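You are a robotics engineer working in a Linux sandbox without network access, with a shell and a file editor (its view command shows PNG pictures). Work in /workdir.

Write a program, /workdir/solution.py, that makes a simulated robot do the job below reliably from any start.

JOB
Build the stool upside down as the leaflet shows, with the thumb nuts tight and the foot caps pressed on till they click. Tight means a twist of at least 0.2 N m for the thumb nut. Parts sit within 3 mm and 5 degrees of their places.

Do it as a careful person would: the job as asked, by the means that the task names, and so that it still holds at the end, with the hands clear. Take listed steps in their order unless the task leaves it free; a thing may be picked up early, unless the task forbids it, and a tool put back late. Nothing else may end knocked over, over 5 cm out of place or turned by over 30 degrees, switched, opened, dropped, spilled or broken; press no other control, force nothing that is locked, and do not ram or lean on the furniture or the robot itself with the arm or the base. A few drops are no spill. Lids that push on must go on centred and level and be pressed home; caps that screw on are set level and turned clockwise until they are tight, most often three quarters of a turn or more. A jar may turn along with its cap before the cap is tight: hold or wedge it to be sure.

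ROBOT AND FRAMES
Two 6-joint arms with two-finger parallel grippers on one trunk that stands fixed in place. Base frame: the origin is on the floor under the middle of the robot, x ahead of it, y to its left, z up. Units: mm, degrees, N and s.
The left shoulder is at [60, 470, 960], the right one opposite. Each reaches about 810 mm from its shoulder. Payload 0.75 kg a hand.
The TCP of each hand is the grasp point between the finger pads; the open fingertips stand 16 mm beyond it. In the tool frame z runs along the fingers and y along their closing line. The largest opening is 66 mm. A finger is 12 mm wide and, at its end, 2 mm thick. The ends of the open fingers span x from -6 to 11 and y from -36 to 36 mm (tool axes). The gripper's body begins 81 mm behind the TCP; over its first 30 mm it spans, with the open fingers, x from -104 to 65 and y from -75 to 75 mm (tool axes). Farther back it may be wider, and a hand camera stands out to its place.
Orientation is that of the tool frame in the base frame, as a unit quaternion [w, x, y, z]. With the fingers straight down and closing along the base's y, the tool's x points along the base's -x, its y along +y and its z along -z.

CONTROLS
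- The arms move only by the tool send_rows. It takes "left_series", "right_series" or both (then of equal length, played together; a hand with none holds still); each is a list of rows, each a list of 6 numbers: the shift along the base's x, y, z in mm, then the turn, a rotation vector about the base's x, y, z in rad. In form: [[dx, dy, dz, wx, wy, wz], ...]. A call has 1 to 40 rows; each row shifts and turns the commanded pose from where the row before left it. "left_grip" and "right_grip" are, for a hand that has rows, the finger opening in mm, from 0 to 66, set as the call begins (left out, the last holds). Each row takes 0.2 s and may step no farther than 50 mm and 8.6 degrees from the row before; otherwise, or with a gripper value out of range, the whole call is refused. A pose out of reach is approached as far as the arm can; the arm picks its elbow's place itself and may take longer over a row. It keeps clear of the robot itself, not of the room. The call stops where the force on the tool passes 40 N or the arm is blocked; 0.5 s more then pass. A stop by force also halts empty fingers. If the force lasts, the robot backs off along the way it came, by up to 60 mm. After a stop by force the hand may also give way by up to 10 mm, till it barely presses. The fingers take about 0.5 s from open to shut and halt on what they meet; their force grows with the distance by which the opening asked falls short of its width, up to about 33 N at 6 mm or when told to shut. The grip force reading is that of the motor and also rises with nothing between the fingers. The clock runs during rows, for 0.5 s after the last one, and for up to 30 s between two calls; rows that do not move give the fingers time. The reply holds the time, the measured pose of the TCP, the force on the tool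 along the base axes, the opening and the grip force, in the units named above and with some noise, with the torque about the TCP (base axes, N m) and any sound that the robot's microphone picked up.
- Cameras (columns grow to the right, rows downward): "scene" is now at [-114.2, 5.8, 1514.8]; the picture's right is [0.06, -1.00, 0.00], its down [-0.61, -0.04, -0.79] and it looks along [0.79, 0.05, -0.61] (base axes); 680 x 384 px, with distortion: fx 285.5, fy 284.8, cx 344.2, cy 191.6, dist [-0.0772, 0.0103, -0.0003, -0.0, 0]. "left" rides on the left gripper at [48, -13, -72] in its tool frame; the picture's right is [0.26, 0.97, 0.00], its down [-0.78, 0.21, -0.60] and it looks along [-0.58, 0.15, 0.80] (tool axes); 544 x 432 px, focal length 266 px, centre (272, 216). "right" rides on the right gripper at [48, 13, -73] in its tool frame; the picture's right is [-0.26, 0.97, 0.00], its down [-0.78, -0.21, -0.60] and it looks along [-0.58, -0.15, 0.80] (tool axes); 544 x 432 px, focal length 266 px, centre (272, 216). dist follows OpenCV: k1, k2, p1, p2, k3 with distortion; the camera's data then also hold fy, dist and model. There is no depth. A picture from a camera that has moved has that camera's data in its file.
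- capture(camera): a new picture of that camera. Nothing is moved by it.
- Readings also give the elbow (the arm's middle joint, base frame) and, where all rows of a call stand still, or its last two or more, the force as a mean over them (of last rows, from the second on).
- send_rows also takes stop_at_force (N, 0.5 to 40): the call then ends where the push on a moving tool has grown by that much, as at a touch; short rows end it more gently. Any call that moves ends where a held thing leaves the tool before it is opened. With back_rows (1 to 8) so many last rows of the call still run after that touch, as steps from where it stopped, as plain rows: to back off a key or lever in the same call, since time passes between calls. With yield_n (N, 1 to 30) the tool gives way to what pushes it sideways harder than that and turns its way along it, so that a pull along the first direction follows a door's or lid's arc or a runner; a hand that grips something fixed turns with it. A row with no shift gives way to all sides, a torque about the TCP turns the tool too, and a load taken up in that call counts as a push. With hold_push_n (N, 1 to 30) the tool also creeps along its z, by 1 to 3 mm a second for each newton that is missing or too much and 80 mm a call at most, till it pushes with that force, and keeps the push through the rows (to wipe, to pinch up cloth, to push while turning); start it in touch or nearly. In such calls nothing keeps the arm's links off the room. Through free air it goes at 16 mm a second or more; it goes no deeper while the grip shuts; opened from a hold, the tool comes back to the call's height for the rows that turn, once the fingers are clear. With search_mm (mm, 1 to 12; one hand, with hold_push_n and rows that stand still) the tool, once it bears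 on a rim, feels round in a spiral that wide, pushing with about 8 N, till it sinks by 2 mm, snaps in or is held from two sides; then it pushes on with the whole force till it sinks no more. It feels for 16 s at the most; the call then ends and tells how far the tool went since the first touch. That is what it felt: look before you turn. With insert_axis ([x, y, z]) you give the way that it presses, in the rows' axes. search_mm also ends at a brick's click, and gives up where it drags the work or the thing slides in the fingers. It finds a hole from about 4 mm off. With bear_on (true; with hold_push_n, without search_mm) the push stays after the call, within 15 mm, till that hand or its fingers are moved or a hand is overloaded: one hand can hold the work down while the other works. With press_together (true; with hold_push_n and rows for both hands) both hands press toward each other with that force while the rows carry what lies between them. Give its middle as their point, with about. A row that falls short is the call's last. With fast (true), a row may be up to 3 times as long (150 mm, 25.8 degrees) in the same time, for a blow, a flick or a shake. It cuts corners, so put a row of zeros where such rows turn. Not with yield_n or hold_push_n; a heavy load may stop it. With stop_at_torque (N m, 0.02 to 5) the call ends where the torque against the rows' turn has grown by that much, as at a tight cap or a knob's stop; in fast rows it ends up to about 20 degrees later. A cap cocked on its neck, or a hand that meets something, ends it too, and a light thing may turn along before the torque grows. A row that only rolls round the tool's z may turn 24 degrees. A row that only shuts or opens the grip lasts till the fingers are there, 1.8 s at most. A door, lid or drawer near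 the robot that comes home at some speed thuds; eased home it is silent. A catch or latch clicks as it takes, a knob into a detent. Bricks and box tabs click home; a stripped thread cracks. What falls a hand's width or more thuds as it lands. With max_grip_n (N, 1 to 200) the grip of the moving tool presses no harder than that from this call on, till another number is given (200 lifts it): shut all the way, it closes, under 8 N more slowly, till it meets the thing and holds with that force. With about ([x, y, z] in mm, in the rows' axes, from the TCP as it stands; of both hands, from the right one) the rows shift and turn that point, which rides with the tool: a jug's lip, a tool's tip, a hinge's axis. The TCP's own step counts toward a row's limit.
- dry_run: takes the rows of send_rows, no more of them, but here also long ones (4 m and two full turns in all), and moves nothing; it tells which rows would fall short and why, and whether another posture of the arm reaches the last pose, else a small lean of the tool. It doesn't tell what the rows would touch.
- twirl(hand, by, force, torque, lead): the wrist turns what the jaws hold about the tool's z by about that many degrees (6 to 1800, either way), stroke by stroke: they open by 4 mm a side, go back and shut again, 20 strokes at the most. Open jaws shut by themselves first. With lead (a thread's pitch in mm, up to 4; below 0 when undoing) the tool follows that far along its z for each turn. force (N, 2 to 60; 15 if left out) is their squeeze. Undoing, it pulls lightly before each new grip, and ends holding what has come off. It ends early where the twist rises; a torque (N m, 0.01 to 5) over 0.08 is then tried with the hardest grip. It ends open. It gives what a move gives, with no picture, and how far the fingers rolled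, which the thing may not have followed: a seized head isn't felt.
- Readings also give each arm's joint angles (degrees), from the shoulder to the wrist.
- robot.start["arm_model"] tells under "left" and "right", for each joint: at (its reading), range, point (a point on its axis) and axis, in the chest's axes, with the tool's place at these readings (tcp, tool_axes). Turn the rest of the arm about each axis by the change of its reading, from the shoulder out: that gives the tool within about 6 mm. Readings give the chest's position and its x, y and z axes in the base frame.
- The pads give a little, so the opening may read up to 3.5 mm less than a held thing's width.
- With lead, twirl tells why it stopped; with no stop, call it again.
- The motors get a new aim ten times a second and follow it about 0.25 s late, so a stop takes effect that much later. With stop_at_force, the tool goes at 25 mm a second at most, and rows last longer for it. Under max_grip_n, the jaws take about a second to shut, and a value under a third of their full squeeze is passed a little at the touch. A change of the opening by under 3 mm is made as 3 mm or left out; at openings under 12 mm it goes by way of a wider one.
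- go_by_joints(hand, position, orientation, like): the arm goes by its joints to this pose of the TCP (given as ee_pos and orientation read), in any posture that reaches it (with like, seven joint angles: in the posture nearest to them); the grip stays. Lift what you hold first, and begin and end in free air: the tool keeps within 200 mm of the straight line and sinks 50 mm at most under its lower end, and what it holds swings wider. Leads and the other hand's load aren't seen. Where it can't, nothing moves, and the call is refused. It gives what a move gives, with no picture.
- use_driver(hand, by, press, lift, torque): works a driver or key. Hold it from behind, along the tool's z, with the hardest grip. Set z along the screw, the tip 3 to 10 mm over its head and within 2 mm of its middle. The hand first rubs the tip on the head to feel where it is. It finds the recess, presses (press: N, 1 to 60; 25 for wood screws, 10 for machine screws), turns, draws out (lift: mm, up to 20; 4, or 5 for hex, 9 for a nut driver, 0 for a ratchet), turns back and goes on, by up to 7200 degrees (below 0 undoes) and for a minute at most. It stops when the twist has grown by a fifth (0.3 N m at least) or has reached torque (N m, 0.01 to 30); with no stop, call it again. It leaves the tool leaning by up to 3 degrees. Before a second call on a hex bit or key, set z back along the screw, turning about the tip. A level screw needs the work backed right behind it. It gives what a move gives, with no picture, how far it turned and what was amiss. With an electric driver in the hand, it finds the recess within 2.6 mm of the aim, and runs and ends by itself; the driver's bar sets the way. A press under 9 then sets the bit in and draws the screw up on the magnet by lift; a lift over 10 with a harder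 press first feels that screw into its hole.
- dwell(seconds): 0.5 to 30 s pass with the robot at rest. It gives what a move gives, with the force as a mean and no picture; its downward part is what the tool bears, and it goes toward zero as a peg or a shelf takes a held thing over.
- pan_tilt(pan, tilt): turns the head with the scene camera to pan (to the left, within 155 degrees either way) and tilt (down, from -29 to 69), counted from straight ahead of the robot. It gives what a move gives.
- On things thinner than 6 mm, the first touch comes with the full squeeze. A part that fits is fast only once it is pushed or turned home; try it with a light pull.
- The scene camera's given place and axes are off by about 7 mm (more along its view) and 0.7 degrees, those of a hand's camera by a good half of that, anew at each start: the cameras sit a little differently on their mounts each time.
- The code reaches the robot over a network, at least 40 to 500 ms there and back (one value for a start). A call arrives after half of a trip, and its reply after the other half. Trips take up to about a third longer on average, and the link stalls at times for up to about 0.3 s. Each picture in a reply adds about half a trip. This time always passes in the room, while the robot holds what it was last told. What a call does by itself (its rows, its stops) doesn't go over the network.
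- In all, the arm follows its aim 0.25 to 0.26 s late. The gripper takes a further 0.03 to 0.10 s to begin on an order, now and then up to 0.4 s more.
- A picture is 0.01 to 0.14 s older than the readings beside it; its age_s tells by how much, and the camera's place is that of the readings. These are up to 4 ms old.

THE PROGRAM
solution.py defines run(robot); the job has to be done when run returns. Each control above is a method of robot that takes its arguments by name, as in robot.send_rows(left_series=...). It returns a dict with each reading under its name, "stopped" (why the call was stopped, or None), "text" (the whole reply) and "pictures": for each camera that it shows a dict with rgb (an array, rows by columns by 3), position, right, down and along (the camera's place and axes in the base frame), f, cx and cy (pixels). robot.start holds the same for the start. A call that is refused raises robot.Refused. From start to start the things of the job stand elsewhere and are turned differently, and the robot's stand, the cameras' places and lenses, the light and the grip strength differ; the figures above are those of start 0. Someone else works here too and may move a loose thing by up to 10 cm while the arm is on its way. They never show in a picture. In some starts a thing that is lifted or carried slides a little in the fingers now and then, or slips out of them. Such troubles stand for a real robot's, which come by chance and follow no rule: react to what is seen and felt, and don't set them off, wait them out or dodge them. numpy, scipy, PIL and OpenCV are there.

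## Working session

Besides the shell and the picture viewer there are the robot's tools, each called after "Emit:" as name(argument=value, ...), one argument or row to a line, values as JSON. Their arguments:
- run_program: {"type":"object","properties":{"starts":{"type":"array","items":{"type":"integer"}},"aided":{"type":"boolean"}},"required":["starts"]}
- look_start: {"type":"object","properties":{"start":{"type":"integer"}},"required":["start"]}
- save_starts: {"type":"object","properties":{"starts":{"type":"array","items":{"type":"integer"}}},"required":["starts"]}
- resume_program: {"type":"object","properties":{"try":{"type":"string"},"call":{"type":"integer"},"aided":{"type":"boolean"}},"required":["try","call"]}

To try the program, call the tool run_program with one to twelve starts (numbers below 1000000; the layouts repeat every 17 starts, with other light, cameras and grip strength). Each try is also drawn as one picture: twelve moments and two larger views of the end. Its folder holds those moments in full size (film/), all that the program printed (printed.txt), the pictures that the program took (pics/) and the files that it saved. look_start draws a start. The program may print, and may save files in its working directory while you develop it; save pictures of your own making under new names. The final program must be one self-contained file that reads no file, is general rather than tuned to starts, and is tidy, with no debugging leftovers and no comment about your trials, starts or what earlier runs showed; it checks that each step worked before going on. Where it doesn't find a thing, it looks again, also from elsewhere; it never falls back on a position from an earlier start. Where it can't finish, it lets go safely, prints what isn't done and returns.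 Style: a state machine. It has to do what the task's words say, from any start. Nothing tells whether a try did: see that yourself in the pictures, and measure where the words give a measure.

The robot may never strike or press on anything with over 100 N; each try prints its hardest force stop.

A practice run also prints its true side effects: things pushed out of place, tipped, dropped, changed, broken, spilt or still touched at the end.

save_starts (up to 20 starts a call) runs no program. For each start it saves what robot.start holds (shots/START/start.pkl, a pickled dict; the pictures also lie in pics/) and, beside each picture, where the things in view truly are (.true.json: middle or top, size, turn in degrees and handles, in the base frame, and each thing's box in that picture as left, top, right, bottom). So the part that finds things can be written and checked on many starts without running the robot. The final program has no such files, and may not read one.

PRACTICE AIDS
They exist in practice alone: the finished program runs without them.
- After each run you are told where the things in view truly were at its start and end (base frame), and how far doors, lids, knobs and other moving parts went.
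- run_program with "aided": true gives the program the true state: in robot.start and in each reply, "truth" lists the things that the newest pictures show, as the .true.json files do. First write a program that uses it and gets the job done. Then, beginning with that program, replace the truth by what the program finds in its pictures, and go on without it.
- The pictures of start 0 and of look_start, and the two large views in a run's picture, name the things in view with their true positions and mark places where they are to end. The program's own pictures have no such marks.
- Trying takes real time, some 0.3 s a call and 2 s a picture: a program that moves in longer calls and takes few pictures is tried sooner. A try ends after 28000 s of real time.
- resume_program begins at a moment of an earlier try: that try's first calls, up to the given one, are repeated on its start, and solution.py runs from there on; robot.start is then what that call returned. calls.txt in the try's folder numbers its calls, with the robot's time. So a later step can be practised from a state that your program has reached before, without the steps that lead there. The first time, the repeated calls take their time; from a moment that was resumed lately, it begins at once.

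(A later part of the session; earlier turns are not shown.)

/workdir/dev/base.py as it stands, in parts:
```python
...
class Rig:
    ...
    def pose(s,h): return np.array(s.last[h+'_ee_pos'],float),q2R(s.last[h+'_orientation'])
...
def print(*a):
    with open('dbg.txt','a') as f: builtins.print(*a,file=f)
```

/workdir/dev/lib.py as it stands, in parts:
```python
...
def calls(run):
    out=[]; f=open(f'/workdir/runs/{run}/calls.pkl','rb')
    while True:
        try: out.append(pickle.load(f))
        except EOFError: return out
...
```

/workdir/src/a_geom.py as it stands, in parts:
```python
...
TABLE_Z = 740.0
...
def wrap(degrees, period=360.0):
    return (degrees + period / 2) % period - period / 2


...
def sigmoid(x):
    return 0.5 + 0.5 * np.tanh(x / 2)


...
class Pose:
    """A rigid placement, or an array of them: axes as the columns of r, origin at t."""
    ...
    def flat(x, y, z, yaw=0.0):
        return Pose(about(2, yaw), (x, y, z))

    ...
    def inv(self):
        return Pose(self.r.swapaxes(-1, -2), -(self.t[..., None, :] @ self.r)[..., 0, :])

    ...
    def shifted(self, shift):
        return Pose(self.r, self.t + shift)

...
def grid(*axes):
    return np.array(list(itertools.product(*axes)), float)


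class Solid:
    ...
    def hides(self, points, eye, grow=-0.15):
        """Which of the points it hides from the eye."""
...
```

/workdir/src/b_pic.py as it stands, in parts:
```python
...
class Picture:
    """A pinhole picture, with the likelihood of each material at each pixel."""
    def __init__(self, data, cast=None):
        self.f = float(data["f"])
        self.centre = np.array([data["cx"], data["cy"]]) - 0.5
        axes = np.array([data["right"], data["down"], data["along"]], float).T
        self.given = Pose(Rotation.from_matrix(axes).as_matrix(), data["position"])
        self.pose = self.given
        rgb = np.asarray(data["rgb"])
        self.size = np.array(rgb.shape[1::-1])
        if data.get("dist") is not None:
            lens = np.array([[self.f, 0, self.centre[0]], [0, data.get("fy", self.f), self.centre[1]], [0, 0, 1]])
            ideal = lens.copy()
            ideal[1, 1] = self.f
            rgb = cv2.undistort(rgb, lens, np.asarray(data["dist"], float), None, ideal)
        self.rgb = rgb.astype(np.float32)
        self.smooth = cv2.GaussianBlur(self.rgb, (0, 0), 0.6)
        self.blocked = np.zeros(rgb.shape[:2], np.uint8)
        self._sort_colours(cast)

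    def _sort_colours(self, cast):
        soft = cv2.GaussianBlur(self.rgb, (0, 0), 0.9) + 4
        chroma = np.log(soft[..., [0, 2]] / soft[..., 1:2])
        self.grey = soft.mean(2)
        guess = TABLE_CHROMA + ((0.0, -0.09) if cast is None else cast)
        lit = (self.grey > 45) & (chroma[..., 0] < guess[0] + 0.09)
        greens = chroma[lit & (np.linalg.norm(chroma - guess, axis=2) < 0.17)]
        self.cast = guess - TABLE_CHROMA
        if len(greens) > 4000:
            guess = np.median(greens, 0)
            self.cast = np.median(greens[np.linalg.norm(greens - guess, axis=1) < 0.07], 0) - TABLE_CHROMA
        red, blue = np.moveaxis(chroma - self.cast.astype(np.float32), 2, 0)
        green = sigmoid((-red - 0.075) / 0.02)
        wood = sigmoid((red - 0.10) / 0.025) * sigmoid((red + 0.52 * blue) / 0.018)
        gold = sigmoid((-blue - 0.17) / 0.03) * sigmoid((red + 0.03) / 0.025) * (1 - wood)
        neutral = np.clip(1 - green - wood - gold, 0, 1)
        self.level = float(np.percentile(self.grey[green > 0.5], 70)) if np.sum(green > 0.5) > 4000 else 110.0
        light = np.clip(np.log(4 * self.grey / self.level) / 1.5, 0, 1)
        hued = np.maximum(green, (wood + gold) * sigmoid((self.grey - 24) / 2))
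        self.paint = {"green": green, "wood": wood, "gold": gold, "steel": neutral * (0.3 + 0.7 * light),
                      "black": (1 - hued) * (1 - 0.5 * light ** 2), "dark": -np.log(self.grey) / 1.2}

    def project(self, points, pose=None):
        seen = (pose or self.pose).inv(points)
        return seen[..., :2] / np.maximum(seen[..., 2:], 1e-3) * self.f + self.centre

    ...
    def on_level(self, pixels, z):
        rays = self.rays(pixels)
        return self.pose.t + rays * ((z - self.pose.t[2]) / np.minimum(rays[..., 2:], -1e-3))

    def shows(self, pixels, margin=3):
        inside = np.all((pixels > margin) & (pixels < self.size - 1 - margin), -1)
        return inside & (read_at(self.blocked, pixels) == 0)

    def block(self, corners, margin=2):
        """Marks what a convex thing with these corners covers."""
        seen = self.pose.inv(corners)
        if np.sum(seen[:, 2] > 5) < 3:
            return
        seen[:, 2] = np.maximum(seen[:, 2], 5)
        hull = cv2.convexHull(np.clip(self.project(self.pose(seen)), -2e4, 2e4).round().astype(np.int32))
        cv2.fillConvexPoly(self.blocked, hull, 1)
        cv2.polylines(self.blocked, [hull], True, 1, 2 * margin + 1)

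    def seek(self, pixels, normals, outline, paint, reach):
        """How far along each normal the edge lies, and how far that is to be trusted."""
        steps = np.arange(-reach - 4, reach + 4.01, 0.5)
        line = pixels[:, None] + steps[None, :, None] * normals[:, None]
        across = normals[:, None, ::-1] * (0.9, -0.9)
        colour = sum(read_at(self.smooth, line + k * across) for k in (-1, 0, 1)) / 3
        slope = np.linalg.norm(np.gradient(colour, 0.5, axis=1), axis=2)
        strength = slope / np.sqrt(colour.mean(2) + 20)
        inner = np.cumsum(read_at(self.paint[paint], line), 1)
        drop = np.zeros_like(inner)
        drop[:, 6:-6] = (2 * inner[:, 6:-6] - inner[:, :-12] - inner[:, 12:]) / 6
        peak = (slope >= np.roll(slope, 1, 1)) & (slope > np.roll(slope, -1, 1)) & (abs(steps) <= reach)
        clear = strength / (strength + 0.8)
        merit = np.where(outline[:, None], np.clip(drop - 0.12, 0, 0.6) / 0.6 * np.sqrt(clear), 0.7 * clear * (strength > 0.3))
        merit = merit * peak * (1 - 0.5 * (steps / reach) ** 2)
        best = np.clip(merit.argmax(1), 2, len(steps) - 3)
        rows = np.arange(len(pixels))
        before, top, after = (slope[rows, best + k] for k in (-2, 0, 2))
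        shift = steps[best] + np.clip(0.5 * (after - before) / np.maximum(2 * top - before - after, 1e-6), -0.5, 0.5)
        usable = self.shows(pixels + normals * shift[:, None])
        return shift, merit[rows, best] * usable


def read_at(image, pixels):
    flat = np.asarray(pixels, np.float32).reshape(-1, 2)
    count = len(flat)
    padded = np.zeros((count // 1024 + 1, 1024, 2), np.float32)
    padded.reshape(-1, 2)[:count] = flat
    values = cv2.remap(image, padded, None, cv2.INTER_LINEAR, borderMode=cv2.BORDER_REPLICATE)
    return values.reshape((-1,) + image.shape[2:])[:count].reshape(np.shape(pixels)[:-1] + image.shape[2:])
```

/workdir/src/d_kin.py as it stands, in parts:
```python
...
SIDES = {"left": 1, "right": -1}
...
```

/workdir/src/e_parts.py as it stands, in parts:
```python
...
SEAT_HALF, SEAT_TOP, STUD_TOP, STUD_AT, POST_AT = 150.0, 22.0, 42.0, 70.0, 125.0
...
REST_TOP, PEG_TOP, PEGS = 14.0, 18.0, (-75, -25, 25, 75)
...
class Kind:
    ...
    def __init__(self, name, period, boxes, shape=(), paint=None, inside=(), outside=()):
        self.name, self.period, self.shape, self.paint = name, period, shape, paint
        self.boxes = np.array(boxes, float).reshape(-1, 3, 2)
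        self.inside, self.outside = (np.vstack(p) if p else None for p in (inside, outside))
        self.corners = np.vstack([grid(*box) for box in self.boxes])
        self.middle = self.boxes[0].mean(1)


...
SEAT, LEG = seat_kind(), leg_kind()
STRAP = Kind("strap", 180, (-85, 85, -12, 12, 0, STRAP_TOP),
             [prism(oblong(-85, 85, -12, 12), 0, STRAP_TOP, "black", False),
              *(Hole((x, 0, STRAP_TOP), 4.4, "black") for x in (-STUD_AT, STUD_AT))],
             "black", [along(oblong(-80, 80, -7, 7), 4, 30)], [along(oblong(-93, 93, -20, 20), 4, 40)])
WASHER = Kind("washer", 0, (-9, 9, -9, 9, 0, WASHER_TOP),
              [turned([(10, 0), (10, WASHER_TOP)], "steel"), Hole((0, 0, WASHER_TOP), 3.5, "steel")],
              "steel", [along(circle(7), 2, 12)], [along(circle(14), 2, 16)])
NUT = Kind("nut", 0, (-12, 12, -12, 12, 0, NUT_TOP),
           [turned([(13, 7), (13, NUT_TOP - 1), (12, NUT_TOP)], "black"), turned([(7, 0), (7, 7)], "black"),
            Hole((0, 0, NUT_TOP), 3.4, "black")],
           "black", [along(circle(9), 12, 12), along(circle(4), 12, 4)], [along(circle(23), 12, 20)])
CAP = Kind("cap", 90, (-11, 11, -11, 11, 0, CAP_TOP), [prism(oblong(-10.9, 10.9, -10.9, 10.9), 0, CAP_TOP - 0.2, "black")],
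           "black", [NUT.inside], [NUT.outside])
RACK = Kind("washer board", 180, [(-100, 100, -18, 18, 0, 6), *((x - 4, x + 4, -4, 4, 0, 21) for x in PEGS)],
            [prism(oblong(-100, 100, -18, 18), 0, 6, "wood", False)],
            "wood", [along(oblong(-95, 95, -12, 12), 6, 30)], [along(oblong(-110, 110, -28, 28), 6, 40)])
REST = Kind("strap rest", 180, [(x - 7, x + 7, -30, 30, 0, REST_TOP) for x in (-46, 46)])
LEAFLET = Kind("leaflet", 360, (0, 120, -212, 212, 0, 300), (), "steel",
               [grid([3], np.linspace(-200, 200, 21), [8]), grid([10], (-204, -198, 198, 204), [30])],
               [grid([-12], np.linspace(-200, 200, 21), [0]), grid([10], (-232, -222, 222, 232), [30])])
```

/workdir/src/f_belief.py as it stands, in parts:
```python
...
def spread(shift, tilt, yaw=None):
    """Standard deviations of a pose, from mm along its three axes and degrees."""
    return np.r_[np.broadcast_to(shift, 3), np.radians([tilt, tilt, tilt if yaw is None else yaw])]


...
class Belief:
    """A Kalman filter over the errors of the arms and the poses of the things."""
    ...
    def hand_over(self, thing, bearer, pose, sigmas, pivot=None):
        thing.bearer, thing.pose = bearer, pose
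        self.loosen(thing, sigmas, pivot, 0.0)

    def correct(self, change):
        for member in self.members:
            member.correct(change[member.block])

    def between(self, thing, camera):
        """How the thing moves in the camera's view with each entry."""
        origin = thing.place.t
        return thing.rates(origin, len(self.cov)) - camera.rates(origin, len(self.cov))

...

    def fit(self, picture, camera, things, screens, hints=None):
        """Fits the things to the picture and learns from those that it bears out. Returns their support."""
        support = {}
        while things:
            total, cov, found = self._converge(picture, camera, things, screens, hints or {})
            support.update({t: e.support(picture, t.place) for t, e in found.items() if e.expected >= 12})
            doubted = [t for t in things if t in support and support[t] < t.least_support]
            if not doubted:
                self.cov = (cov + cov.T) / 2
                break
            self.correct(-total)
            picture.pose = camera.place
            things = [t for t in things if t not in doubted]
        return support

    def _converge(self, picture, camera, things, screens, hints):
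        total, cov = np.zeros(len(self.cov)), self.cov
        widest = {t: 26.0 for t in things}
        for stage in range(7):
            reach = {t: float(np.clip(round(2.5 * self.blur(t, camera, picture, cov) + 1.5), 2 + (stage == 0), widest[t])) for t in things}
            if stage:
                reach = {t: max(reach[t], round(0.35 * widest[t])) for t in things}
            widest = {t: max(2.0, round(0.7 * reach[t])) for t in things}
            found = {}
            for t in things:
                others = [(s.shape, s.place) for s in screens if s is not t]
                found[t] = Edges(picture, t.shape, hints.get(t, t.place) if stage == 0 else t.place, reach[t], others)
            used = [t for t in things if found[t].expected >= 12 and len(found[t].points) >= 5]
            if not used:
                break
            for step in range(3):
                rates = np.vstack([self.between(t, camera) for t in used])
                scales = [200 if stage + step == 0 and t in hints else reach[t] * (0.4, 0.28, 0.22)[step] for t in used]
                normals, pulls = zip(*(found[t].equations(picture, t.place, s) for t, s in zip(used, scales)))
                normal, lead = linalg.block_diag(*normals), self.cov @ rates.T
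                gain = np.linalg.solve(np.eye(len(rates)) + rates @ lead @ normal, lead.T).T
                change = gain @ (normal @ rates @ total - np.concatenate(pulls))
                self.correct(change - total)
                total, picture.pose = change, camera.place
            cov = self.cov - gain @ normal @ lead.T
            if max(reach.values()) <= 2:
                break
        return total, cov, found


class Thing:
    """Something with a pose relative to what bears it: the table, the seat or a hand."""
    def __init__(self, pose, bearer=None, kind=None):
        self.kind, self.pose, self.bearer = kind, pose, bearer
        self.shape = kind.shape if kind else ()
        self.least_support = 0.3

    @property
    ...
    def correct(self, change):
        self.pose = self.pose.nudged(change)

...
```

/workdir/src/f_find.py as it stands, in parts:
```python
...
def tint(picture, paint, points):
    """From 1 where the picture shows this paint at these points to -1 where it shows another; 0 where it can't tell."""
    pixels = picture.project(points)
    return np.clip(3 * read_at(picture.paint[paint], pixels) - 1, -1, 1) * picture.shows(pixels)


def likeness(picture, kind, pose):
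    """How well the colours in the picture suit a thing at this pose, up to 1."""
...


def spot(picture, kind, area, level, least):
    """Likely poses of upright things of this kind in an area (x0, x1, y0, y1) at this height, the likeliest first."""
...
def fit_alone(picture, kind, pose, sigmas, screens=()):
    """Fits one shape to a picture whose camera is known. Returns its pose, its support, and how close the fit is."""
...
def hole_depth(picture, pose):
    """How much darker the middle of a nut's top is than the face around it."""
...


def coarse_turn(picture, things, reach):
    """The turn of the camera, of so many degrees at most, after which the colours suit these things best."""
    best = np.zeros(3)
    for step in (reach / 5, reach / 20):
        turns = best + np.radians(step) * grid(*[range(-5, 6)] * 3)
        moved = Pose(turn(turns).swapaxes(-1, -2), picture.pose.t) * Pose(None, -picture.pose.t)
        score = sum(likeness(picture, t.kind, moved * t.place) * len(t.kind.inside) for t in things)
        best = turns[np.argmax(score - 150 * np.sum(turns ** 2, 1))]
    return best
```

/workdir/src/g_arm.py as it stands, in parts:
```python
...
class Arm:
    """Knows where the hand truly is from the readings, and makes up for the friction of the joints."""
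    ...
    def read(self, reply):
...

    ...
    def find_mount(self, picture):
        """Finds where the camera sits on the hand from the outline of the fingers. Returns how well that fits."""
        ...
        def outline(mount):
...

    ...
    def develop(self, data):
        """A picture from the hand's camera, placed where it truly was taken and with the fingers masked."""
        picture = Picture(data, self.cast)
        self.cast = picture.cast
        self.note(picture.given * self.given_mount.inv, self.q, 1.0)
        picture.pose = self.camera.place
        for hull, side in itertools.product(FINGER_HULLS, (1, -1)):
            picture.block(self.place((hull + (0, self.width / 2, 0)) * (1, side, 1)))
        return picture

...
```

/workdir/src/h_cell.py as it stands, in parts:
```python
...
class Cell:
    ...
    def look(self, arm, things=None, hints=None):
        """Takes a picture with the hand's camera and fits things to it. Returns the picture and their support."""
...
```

View /workdir/v/a.png

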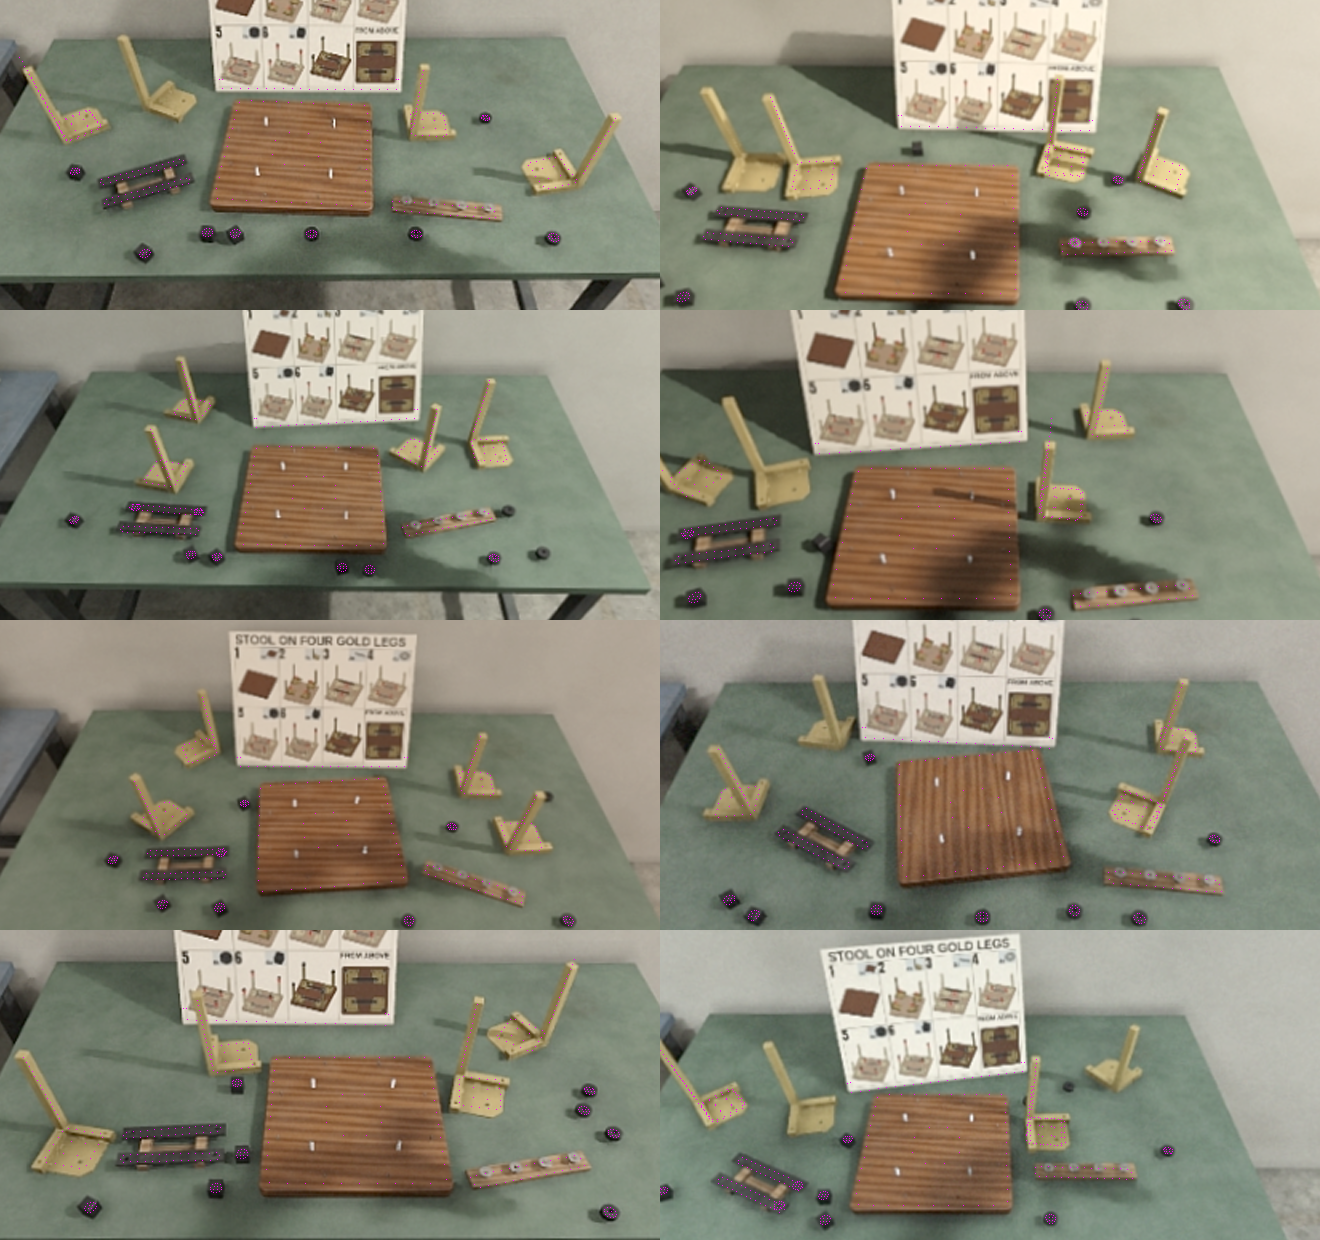

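```bash
cd /workdir && python3 - <<'EOF'
s=open('src/b_pic.py').read()
s=s.replace('''        self.blocked = np.zeros(rgb.shape[:2], np.uint8)
''','''        self.blocked, self.claimed = np.zeros((2,) + rgb.shape[:2], np.uint8)
''')
old=s[s.index('    def block(self'):s.index('    def seek(')]
s=s.replace(old,'''    def cover(self, mask, corners, margin=2):
        """Marks in the mask what a convex thing with these corners covers."""
        seen = self.pose.inv(corners)
        if np.sum(seen[:, 2] > 5) < 3:
            return
        seen[:, 2] = np.maximum(seen[:, 2], 5)
        hull = cv2.convexHull(np.clip(self.project(self.pose(seen)), -2e4, 2e4).round().astype(np.int32))
        cv2.fillConvexPoly(mask, hull, 1)
        cv2.polylines(mask, [hull], True, 1, 2 * margin + 1)

''')
s=s.replace("green = sigmoid((-red - 0.075) / 0.02)","green = sigmoid((-red - 0.075) / 0.02)\n        self.bluish = blue > 0.08")
open('src/b_pic.py','w').write(s)
s=open('src/g_arm.py').read().replace("picture.block(self.place(","picture.cover(picture.blocked, self.place("); open('src/g_arm.py','w').write(s)

s=open('src/f_belief.py').read()
s=s.replace("def fit(self, picture, camera, things, screens, hints=None):","def fit(self, picture, camera, things, screens):").replace("things, screens, hints or {})","things, screens)")
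s=s.replace("def _converge(self, picture, camera, things, screens, hints):","def _converge(self, picture, camera, things, screens):")
s=s.replace("hints.get(t, t.place) if stage == 0 else t.place","t.place").replace("[200 if stage + step == 0 and t in hints else reach[t] * (0.4, 0.28, 0.22)[step] for t in used]","[reach[t] * (0.4, 0.28, 0.22)[step] for t in used]")
s=s.replace("support[t] < t.least_support","support[t] < t.kind.least_support").replace("        self.least_support = 0.3\n","        self.clarity = 0.0\n")
s=s.replace('''    def between(self''','''    def observe(self, rates, miss, sigmas):
        """Learns that what changes at these rates is off by so much."""
        lead = self.cov @ rates.T
        gain = np.linalg.solve(rates @ lead + np.diag(np.square(sigmas)), lead.T).T
        self.cov -= gain @ lead.T
        self.correct(gain @ miss)

    def between(self''')
open('src/f_belief.py','w').write(s)
s=open('src/e_parts.py').read()
s=s.replace("        self.middle = self.boxes[0].mean(1)\n","        self.middle = (self.corners.min(0) + self.corners.max(0)) / 2\n        self.least_support = 0.2 if paint == \"black\" else 0.3\n")
open('src/e_parts.py','w').write(s)

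s=open('src/f_find.py').read()
s=s.replace('''    return np.clip(3 * read_at(picture.paint[paint], pixels) - 1, -1, 1) * picture.shows(pixels)
''','''    shade = read_at(picture.paint[paint], pixels) * (read_at(picture.claimed, pixels) == 0)
    return np.clip(3 * shade - 1, -1, 1) * picture.shows(pixels)


def claim(picture, things):
    """Sets aside the pixels that these things account for."""
    picture.claimed[:] = 0
    for thing in things:
        for box in thing.kind.boxes:
            picture.cover(picture.claimed, thing.place(grid(*box)), 1)
''')
s+='''

def table_outline(picture):
    """The corners of the green table top."""
    green = ((picture.paint["green"] > 0.5) & ~picture.bluish & (picture.grey > 0.3 * picture.level)).astype(np.uint8)
    _, labels, stats, _ = cv2.connectedComponentsWithStats(cv2.morphologyEx(green, cv2.MORPH_OPEN, np.ones((5, 5))))
    areas = stats[1:, cv2.CC_STAT_AREA]
    pixels = np.argwhere(np.isin(labels, 1 + np.flatnonzero(areas > 0.3 * areas.max())))[:, ::-1]
    hull = cv2.convexHull(pixels.astype(np.int32))[:, 0]
    return picture.on_level(hull, TABLE_Z)[:, :2].astype(np.float32)


def grain(picture, seat):
    """Above zero where the wood's grain runs along the seat's x, below where it runs along its y."""
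    marks = np.arange(-120.0, 121, 3)
    pixels = picture.project(seat(grid(marks, marks, [SEAT_TOP]))).reshape(len(marks), -1, 2)
    shade = cv2.GaussianBlur(read_at(picture.paint["dark"], pixels), (0, 0), 0.8)
    shown = ndimage.binary_erosion(picture.shows(pixels), iterations=3)
    if shown.sum() < 1000:
        return 0.0
    along_x, along_y = (np.median(abs(slope[shown])) for slope in np.gradient(shade))
    return np.log(along_y / along_x) * shown.mean()
'''
open('src/f_find.py','w').write(s)

open('src/h_world.py','w').write('''

# ---------------------------------------------------------------- the things on the table

STOCK = {SEAT: 1, RACK: 1, LEG: 4, STRAP: 2, WASHER: 4, NUT: 4, CAP: 4}
WORK_AREA = np.array([215.0, 950, -720, 720])
RESTING, ASKEW = spread((5, 5, 0.15), 0.1, 4), spread((5, 5, 4), 5, 5)


def overlap(area, centre, reach):
    return np.clip(np.repeat(centre[:2], 2) + reach * np.array([-1, 1, -1, 1]), np.repeat(area[::2], 2), np.repeat(area[1::2], 2))


class World:
    """Keeps track of the things from picture to picture."""

    def __init__(self):
        self.belief = Belief()
        self.table = Thing(Pose(None, (0, 0, TABLE_Z)))
        self.belief.add(self.table, spread((0, 0, 3), 0))
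        self.things, self.outline, self.grain = [], None, 0.0

    @property
    def seat(self):
        return next(iter(self.of(SEAT)), None)

    def of(self, kind):
        return [t for t in self.things if t.kind is kind]

    def short_of(self):
        return [kind for kind, count in STOCK.items() if len(self.of(kind)) < count]

    def add(self, kind, place, sigmas):
        thing = Thing(place, None, kind)
        self.belief.add(thing, np.zeros(6))
        self.things.append(thing)
        self.lay(thing, place, sigmas)
        return thing

    def lay(self, thing, place, sigmas):
        bearer = self.seat if thing.kind is not SEAT and self.over_seat(place(thing.kind.middle)) else self.table
        self.belief.hand_over(thing, bearer, bearer.place.inv * place, sigmas)

    def forget(self, thing):
        self.things = [t for t in self.things if t is not thing and t.bearer is not thing]

    def over_seat(self, point):
        return self.seat is not None and abs(self.seat.place.inv(point)[:2]).max() < SEAT_HALF

    def on_table(self, point, margin=0.0):
        return cv2.pointPolygonTest(self.outline, tuple(point[:2].tolist()), True) > margin

    def ground(self, kind, point):
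        """How high above the table a thing of this kind lies at this point."""
        if kind is not SEAT and self.over_seat(point):
            return SEAT_TOP
        if kind is WASHER and any(np.all(abs(t.place.inv(point)[:2]) < (100, 18)) for t in self.of(RACK)):
            return PEG_TOP
        if kind is STRAP and (len(self.of(REST)) < 2 or any(np.linalg.norm((t.place.t - point)[:2]) < 35 for t in self.of(REST))):
            return REST_TOP
        return 0.0

    def in_view(self, picture, thing):
        """The share of the thing that nothing hides."""
        points = thing.place(thing.kind.inside)
        shown = picture.shows(picture.project(points))
        for other in self.things:
            if other is not thing:
                for part in other.shape[:4]:
                    if isinstance(part, Solid):
                        shown &= ~part.hides(other.place.inv(points), other.place.inv(picture.pose.t))
        return shown.mean()

    def study(self, picture, camera, reach):
        """Learns from a picture where the things within reach are, and which have gone or come. Returns their support."""
        near = [t for t in self.things if t.shape and np.linalg.norm(t.place.t - picture.pose.t) < reach + 150 * (t.kind is SEAT)]
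        near = [t for t in near if picture.shows(picture.project(t.place(t.kind.inside)), -40).any()]
        self._take_bearings(picture, camera, near)
        support = self.belief.fit(picture, camera, near, near)
        sure = any(s >= t.kind.least_support for t, s in support.items()) or self._doubt(camera) < 0.8
        if sure:
            anew = [t for t in near if t.loose and self._review(picture, t, support.get(t))]
            anew += self._discover(picture, reach)
            support.update(self.belief.fit(picture, camera, anew, near + anew))
        if support.get(self.seat, 0) > SEAT.least_support and not any(t.bearer is self.seat for t in self.of(LEG)):
            self.grain += grain(picture, self.seat.place)
        return support

    def _doubt(self, camera):
        """By how many degrees the camera may be turned from where it is thought to look."""
        rates = camera.rates(camera.place.t, len(self.belief.cov))[3:]
        return math.degrees(np.sqrt(np.trace(rates @ self.belief.cov @ rates.T)))

    def _take_bearings(self, picture, camera, things):
        doubt, marks = self._doubt(camera), [t for t in things if t.kind in (SEAT, LEG, STRAP, RACK) and t.loose]
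        if doubt > 1.8 and marks:
            found, likely = coarse_turn(picture, marks, min(2.2 * doubt, 14))
            dbg("  bearings", "%.1f" % doubt, np.degrees(found), likely)  #DBG
            if likely:
                self.belief.observe(camera.rates(camera.place.t, len(self.belief.cov))[3:], found, np.radians([1.0] * 3))
                picture.pose = camera.place

    def _review(self, picture, thing, support):
        """Looks for a thing that the picture does not bear out. Tells whether it was found elsewhere."""
        if thing not in self.things or self.in_view(picture, thing) < (0.25 if thing.kind is SEAT else 0.6):
            return False
        others = [t for t in self.things if t is not thing and t.bearer is not thing and t.kind not in (SEAT, RACK, REST)]
        claim(picture, others)
        suits = likeness(picture, thing.kind, thing.place) / picture.shows(picture.project(thing.place(thing.kind.inside))).mean()
        if support is not None and support >= thing.kind.least_support and suits > 0.3:
            return self._sort_again(picture, thing, others)
        for kind, place, sigmas, better in self._sightings(picture, thing.kind, overlap(WORK_AREA, thing.place.t, 130), others):
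            if kind is thing.kind or np.linalg.norm(place.t - thing.place.t) < 12:
                turned_by = wrap(place.yaw - thing.place.yaw, kind.period) if kind.period else 0
                dbg("  found again", thing.kind.name, thing.place.t, "->", kind.name, place.t, "%.0f" % turned_by, support, "%.2f %.2f" % (suits, better))  #DBG
                thing.kind = kind
                self.lay(thing, Pose.flat(*place.t, thing.place.yaw + turned_by), sigmas)
                return True
        if suits < 0.25 and thing.kind is not SEAT:
            dbg("  gone", thing.kind.name, thing.place.t, support, "%.2f" % suits)  #DBG
            self.forget(thing)
        return False

    def _sort_again(self, picture, thing, others):
        """Tells nut from cap anew when this is the clearest view of it yet."""
        clarity = self._clarity(picture, thing.place)
        if thing.kind not in (NUT, CAP) or clarity < 1.1 * thing.clarity or self.in_view(picture, thing) < 1:
            return False
        thing.clarity = clarity
        kind, place, _ = self._nut_or_cap(picture, thing.place, others)
        if kind is thing.kind and (kind is NUT or abs(wrap(place.yaw - thing.place.yaw, 90)) < 8):
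            return False
        dbg("  sorted again", thing.kind.name, "->", kind.name, place.t)  #DBG
        thing.kind = kind
        self.lay(thing, place, RESTING)
        return True

    @staticmethod
    def _clarity(picture, place):
        sight = picture.pose.t - place.t
        return picture.f * sight[2] / (sight @ sight)

    @staticmethod
    def _nut_or_cap(picture, place, others):
        screens = [(t.shape, t.place) for t in others if np.linalg.norm(t.place.t - place.t) < 250]
        nut = fit_alone(picture, NUT, place, spread((5, 5, 0), 0), screens)
        caps = [fit_alone(picture, CAP, Pose.flat(*place.t, place.yaw + yaw), spread((5, 5, 0), 0, 15), screens) for yaw in (0, 30, 60)]
        cap = max(caps, key=lambda fit: fit[2])
        dbg("  nut/cap", place.t, "clar %.2f hole %.2f nut %.2f %.2f cap %.2f %.2f" % (World._clarity(picture, place), hole_depth(picture, nut[0]), *nut[1:], *cap[1:]))  #DBG
        return (NUT, *nut[:2]) if hole_depth(picture, nut[0]) + nut[2] - cap[2] > 0.08 else (CAP, *cap[:2])

    def _sightings(self, picture, kind, area, others):
        """Things of this kind that the picture shows in the area, besides the others: kind, place, spread and support."""
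        levels = {0.0, self.ground(kind, np.r_[area[::2], 0]), *(self.ground(kind, t.place.t) for t in self.things)}
        hits = [p for level in levels for p in spot(picture, kind, area, self.table.place.t[2] + level, 0.4 if kind is SEAT else 0.55)[:12]
                if self.ground(kind, p.t) == level and self.on_table(p(kind.middle), 8)]
        screens = [(t.shape, t.place) for t in others]
        for place in sorted(hits, key=lambda p: -likeness(picture, kind, p)):
            if likeness(picture, kind, place) < (0.4 if kind is SEAT else 0.55):
                continue
            sort = kind
            if kind in (NUT, CAP):
                sort, place, support = self._nut_or_cap(picture, place, others)
            else:
                place, support, _ = fit_alone(picture, kind, place, spread((5, 5, 0), 0, 5), screens)
            if support > kind.least_support or kind is SEAT:
                yield sort, place, ASKEW if kind is not SEAT and self.over_seat(place.t) else RESTING, support

    def _discover(self, picture, reach):
        """Adds the things that the picture shows and that are still wanting."""
        found, area = [], overlap(WORK_AREA, picture.pose.t, reach)
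        for kind in dict.fromkeys(NUT if kind is CAP else kind for kind in self.short_of()):
            if kind in (WASHER, NUT) and picture.pose.t[2] > 1300:
                continue
            others = [t for t in self.things if t.kind not in (SEAT, RACK, REST)]
            claim(picture, others)
            for sort, place, sigmas, support in self._sightings(picture, kind, area, others):
                if np.linalg.norm(place.t - picture.pose.t) > reach:
                    continue
                thing = self.add(sort, place, sigmas)
                dbg("  new", sort.name, place.t, "%.0f" % place.yaw, "%.2f" % support)  #DBG
                thing.clarity = self._clarity(picture, place)
                if sort is STRAP and len(self.of(REST)) < 2:
                    self.add(REST, place.shifted(-REST_TOP * Z), np.zeros(6))
                found.append(thing)
                others.append(thing)
                claim(picture, others)
                if kind is not NUT and kind not in self.short_of():
                    break
        return found

    def chart(self, picture):
        """Takes the table's outline and the leaflet's place from a picture of the whole table."""
        self.outline = table_outline(picture)
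        for place in spot(picture, LEAFLET, (450, 1000, -500, 500), TABLE_Z, 0.7)[:1]:
            self.add(LEAFLET, place, np.zeros(6))
''')
s=open('src/f_belief.py').read()
s=s.replace('''        self.shape = kind.shape if kind else ()
        self.clarity = 0.0
''','''        self.loose, self.clarity = True, 0.0

    @property
    def shape(self):
        return self.kind.shape
''')
open('src/f_belief.py','w').write(s)
s=open('src/f_find.py').read()
s=s.replace('''after which the colours suit these things best."""''','''after which the colours suit these things best; and if they do."""''')
s=s.replace('''        best = turns[np.argmax(score - 150 * np.sum(turns ** 2, 1))]
    return best
''','''        best = turns[np.argmax(score - 150 * np.sum(turns ** 2, 1))]
    return best, score.max() > 30
''')
open('src/f_find.py','w').write(s)
import os; os.rename('src/h_cell.py','src/j_cell.py')
EOF
cat > dev/t6.py <<'EOF'
exec(open('/workdir/dev/lib.py').read())
import time
VERB='-v' in sys.argv
def dbg(*a):
    if VERB or a[0].strip() in('gone','found again','sorted again'): print('    ',*a)
    if a[0]=='  nut/cap': NC.append((lay,a[1],a[2]))
NC=[]
KN={'stool seat':SEAT,'gold stool leg':LEG,'tie strap':STRAP,'foot cap':CAP,'thumb nut':NUT,'washer':WASHER,'washer board':RACK}
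T=pickle.load(open('dev/truth.pkl','rb'))
for s in [int(a) for a in sys.argv[1:] if a.isdigit()] or (102,103,104,107,110,112,115,118):
    run='023_start%d'%s; lay=s%17; start=pickle.load(open(f'runs/{run}/start.pkl','rb')); t0=time.time()
    w=World(); arms={n:Arm(n,start,w.belief) for n in SIDES}
    for a in arms.values(): a.find_mount(Picture(start['pictures'][a.name]))
    for _,n,kw,r in calls(run):
        if n!='capture':
            for a in arms.values(): a.read(r)
            continue
        d=r['pictures'][kw['camera']]
        if kw['camera']=='scene':
            p=Picture(d); cam=Thing(p.given); w.belief.add(cam,spread(5,.5)); w.chart(p); sup=w.study(p,cam,1500)
        else:
            a=arms[kw['camera']]; p=a.develop(d); sup=w.study(p,a.camera,620)
        if VERB: print(kw['camera'],' '.join('%s %.2f'%(t.kind.name,v) for t,v in sup.items()))
    err=[]
    for t in T[lay]:
        K=KN.get(t['name'])
        if not K: continue
        m=min(w.of(K),key=lambda x:np.linalg.norm(x.place(K.middle)-t['centre']),default=None)
        e=np.linalg.norm((m.place(K.middle)-t['centre'])[:2]) if m else 999
        err.append('%s %.0f'%(K.name[0],e)+('/%.0f'%wrap(m.place.yaw-t['yaw'],K.period) if m and K.period else ''))
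    sy=[t['yaw'] for t in T[lay] if 'seat' in t['name']][0]
    print(s,{k.name[:4]:len(w.of(k)) for k in STOCK},'grain %.2f'%w.grain,'ok' if (abs(wrap(w.seat.place.yaw-sy,180))<45)==(w.grain>0) else 'WRONG','front %.0f'%w.outline[:,0].min(),'y',w.outline[:,1].min().round(),w.outline[:,1].max().round(),'%.0fs'%(time.time()-t0)); print('   ',' '.join(sorted(err)))
pickle.dump(NC,open('/tmp/nc.pkl','wb'))
EOF
python3 dev/t6.py
```

```text
Traceback (most recent call last):
  File "/workdir/dev/t6.py", line 32, in <module>
    print(s,{k.name[:4]:len(w.of(k)) for k in STOCK},'grain %.2f'%w.grain,'ok' if (abs(wrap(w.seat.place.yaw-sy,180))<45)==(w.grain>0) else 'WRONG','front %.0f'%w.outline[:,0].min(),'y',w.outline[:,1].min().round(),w.outline[:,1].max().round(),'%.0fs'%(time.time()-t0)); print('   ',' '.join(sorted(err)))
                                                                                            ^^^^^^^^^^^^
AttributeError: 'NoneType' object has no attribute 'place'
```

```bash
cd /workdir && sed -i 's/self._doubt(camera) < 0.8/self._doubt(camera) < 1.0/' src/h_world.py && python3 dev/t6.py 2>&1 | cut -c1-220
```

```text
       sorted again cap -> cap [559.14 499.91 741.71]
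       found again washer board [ 475.27 -213.33  742.92] -> washer board [ 477.66 -212.88  742.79] 0 0.28205128205128205 0.77 0.70
       found again washer [ 405.01 -388.17  742.79] -> washer [ 406.1  -400.87  742.79] 0 0.13793103448275862 0.18 0.48
102 {'seat': 1, 'wash': 4, 'leg': 4, 'stra': 2, 'nut': 2, 'cap': 6} grain 4.99 ok front 316 y -609.0 715.0 4s
    c 3/2 c 3/3 c 4/1 l 5/-0 l 6/-0 l 6/1 l 7/0 n 241 n 351 n 5 s 5/-0 s 5/0 s 5/0 w 50 w 6 w 6 w 6
       gone cap [294.3  255.81 739.5 ] 0.13043478260869565 0.04
       gone cap [421.45 396.93 739.5 ] 0.18181818181818182 0.11
       found again leg [ 576.97 -113.94  738.83] -> leg [ 645.44 -126.2   738.79] -100 0.18951612903225806 0.53 0.77
       sorted again cap -> cap [ 553.74 -250.68  738.81]
       found again washer [ 272.54 -163.85  739.15] -> washer [ 393.7  -250.23  757.14] 0 0.15151515151515152 0.12 0.97
       found again washer [ 468.48 -172.39  739.14] -> washer [ 392.42 -200.17  757.14] 0 0.2 0.32 0.95
103 {'seat': 1, 'wash': 4, 'leg': 4, 'stra': 2, 'nut': 3, 'cap': 5} grain -3.53 ok front 217 y -550.0 751.0 4s
    c 3/1 c 4/-4 c 5/3 l 3/-0 l 3/-0 l 4/-0 l 4/-1 n 111 n 169 n 3 n 4 s 2/-0 s 3/0 s 5/-0 w 3 w 3 w 3 w 47
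       found again washer [ 393.55 -417.53  740.79] -> washer [ 386.61 -418.31  740.79] 0 0.14705882352941177 0.22 0.45
       found again washer [ 506.99 -375.25  740.79] -> washer [ 502.63 -375.32  740.79] 0 0.09375 0.31 0.49
       found again seat [542.12  39.49 740.66] -> seat [542.49  26.58 740.65] 0 0.2864321608040201 0.62 0.59
       found again leg [ 630.16 -211.7   740.65] -> leg [ 633.01 -222.82  740.65] -0 0.13541666666666666 0.58 0.64
       found again cap [356.17 -17.7  740.65] -> cap [356.98 -31.65 740.65] 3 0.11764705882352941 0.64 0.50
       found again washer [ 488.18 -319.55  758.63] -> washer [ 492.22 -332.52  758.65] 0 0.30303030303030304 -0.02 1.00
       found again washer [ 476.27 -270.16  758.6 ] -> washer [ 479.96 -283.08  758.65] 0 0.3939393939393939 -0.00 1.00
       found again washer [ 502.36 -375.16  740.65] -> washer [ 508.11 -396.44  740.65] 0 0.125 -0.12 0.46
       found again nut [345.62 -70.45 740.65] -> nut [348.45 -83.2  740.65] 0 0.1935483870967742 0.37 0.74
       found again washer [ 386.48 -417.36  741.18] -> washer [ 398.28 -444.12  741.18] 0 0.06896551724137931 -0.03 0.50
       found again nut [ 373.91 -316.87  741.18] -> nut [ 378.86 -331.93  741.18] 0 0.23333333333333334 0.09 0.76
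104 {'seat': 1, 'wash': 4, 'leg': 4, 'stra': 2, 'nut': 3, 'cap': 5} grain 5.45 ok front 299 y -612.0 701.0 5s
    c 8/-1 c 8/-2 c 8/3 l 10/-1 l 14/0 l 19/-1 l 27/-1 n 137 n 21 n 25 n 80 s 24/-1 s 7/-0 s 8/-1 w 121 w 25 w 25 w 71
       found again leg [517.69 395.39 742.46] -> leg [585.93 435.18 742.45] -109 0.10695187165775401 0.57 0.75
       gone cap [434.94 416.91 743.52] 0.2 0.11
       gone cap [363.42 264.91 743.51] 0.2692307692307692 0.18
       gone washer [289.14 -95.62 742.12] 0.21212121212121213 0.13
107 {'seat': 1, 'wash': 3, 'leg': 4, 'stra': 2, 'nut': 4, 'cap': 6} grain -4.22 ok front 208 y -550.0 779.0 5s
    c 6/-1 c 6/-1 l 14/-15 l 6/-0 l 6/-0 l 7/-0 n 4 n 6 n 7 s 6/-0 s 6/0 s 7/0 w 5 w 53 w 6 w 6
       gone washer [282.85 187.83 739.23] 0.12121212121212122 -0.07
       found again cap [275.87 221.47 739.22] -> cap [279.61 206.44 739.22] -1 0.08108108108108109 0.14 0.85
       gone cap [580.7  164.8  739.23] 0.17391304347826086 0.03
       found again washer [ 497.42 -266.49  738.52] -> washer [ 492.6  -265.12  738.52] 0 0.0967741935483871 0.27 0.45
       found again washer [ 599.22 -512.78  738.52] -> washer [ 594.78 -512.62  738.52] 0 0.16129032258064516 0.32 0.50
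       found again washer [ 493.46 -265.58  739.05] -> washer [ 494.61 -274.17  739.05] 0 0.12121212121212122 0.19 0.49
110 {'seat': 1, 'wash': 4, 'leg': 4, 'stra': 2, 'nut': 3, 'cap': 4} grain -4.22 ok front 206 y -619.0 674.0 4s
    c 18/-1 c 18/1 c 19/1 c 20/3 l 15/0 l 17/0 l 20/-1 l 20/0 n 138 n 16 n 212 n 347 s 17/1 s 19/-0 s 19/-0 w 115 w 15 w 15/0 w 45 w 94
       gone washer [297.76 172.24 739.1 ] 0.06060606060606061 -0.17
       gone washer [320.45 439.99 739.1 ] 0.03571428571428571 0.17
       found again leg [ 472.97 -298.76  738.63] -> leg [ 552.59 -325.72  738.63] 105 0.25806451612903225 0.62 0.34
       found again washer [ 296.23 -147.44  738.63] -> washer [ 286.2  -233.86  738.63] 0 0.2631578947368421 -0.03 0.44
       found again washer [ 453.76 -407.44  738.63] -> washer [ 447.78 -407.58  738.63] 0 0.23529411764705882 0.26 0.44
       found again washer [284.75  11.32 738.59] -> washer [285.41  21.84 738.59] 0 0.25 0.23 0.46
       found again washer [ 283.87 -234.76  738.59] -> washer [ 357.35 -318.88  756.59] 0 0.2727272727272727 0.22 1.00
       found again washer [ 352.42 -374.58  756.62] -> washer [ 352.43 -368.45  756.59] 0 0.36666666666666664 0.01 0.89
       found again washer [ 446.61 -409.57  738.59] -> washer [ 452.27 -416.28  738.59] 0 0.2857142857142857 0.32 0.59
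112 {'seat': 1, 'wash': 4, 'leg': 4, 'stra': 2, 'nut': 4, 'cap': 4} grain 4.53 ok front 226 y -654.0 659.0 4s
    c 5/7 c 8/3 l 11/10 l 7/0 l 7/1 l 9/-0 n 151 n 153 n 9 s 7/-0 s 7/0 s 8/0 w 10 w 10 w 48 w 98
       found again washer [ 493.19 -482.49  741.99] -> washer [ 489.7  -481.98  741.99] 0 0.24242424242424243 0.49 0.45
       found again nut [ 590.77 -469.17  742.71] -> nut [ 584.59 -467.22  742.69] 0 0.15151515151515152 0.86 0.79
       found again nut [ 540.68 -444.57  742.7 ] -> nut [ 536.37 -443.7   742.69] 0 0.16666666666666666 0.98 0.86
       found again washer [ 330.53 -426.55  742.21] -> washer [ 406.97 -298.06  760.21] 0 0.1724137931034483 0.28 1.00
       found again washer [ 488.38 -482.75  742.21] -> washer [ 493.36 -496.43  742.21] 0 0.1111111111111111 0.23 0.63
115 {'seat': 1, 'wash': 4, 'leg': 4, 'stra': 2, 'nut': 4, 'cap': 4} grain -4.73 ok front 276 y -692.0 623.0 4s
    c 10/2 c 11/0 l 10/-0 l 11/12 l 12/-0 l 14/0 n 12 n 13 n 77 s 10/1 s 10/1 s 12/0 w 12 w 12 w 12 w 48
       found again leg [522.62 599.46 741.02] -> leg [578.24 648.38 741.02] -91 0.22164948453608246 0.90 0.45
       gone washer [284.48 288.87 740.36] 0.09375 -0.01
       found again washer [ 451.04 -364.24  739.91] -> washer [ 446.86 -360.66  739.91] 0 0.15151515151515152 0.35 0.45
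       found again washer board [ 403.22 -194.62  739.8 ] -> washer board [ 398.65 -192.8   739.79] 0 0.08860759493670886 0.91 1.00
       gone washer [ 602.12 -100.25  739.79] 0.23333333333333334 -0.10
       sorted again cap -> cap [ 645.52 -182.82  739.8 ]
       found again washer [ 287.61 -125.05  739.88] -> washer [ 398.36 -218.96  757.87] 0 0.09090909090909091 0.13 1.00
       found again washer [ 449.26 -367.84  739.87] -> washer [ 398.51 -268.95  757.87] 0 0.1724137931034483 0.24 1.00
118 {'seat': 1, 'wash': 4, 'leg': 4, 'stra': 2, 'nut': 3, 'cap': 5} grain -3.56 ok front 216 y -534.0 772.0 4s
    c 7/7 c 8/-0 c 8/-3 c 9/1 l 7/-0 l 7/1 l 8/-0 l 8/0 n 114 n 12 n 7 n 7 s 7/0 s 7/0 s 8/-0 w 6 w 6 w 6 w 6 w 7/1
```

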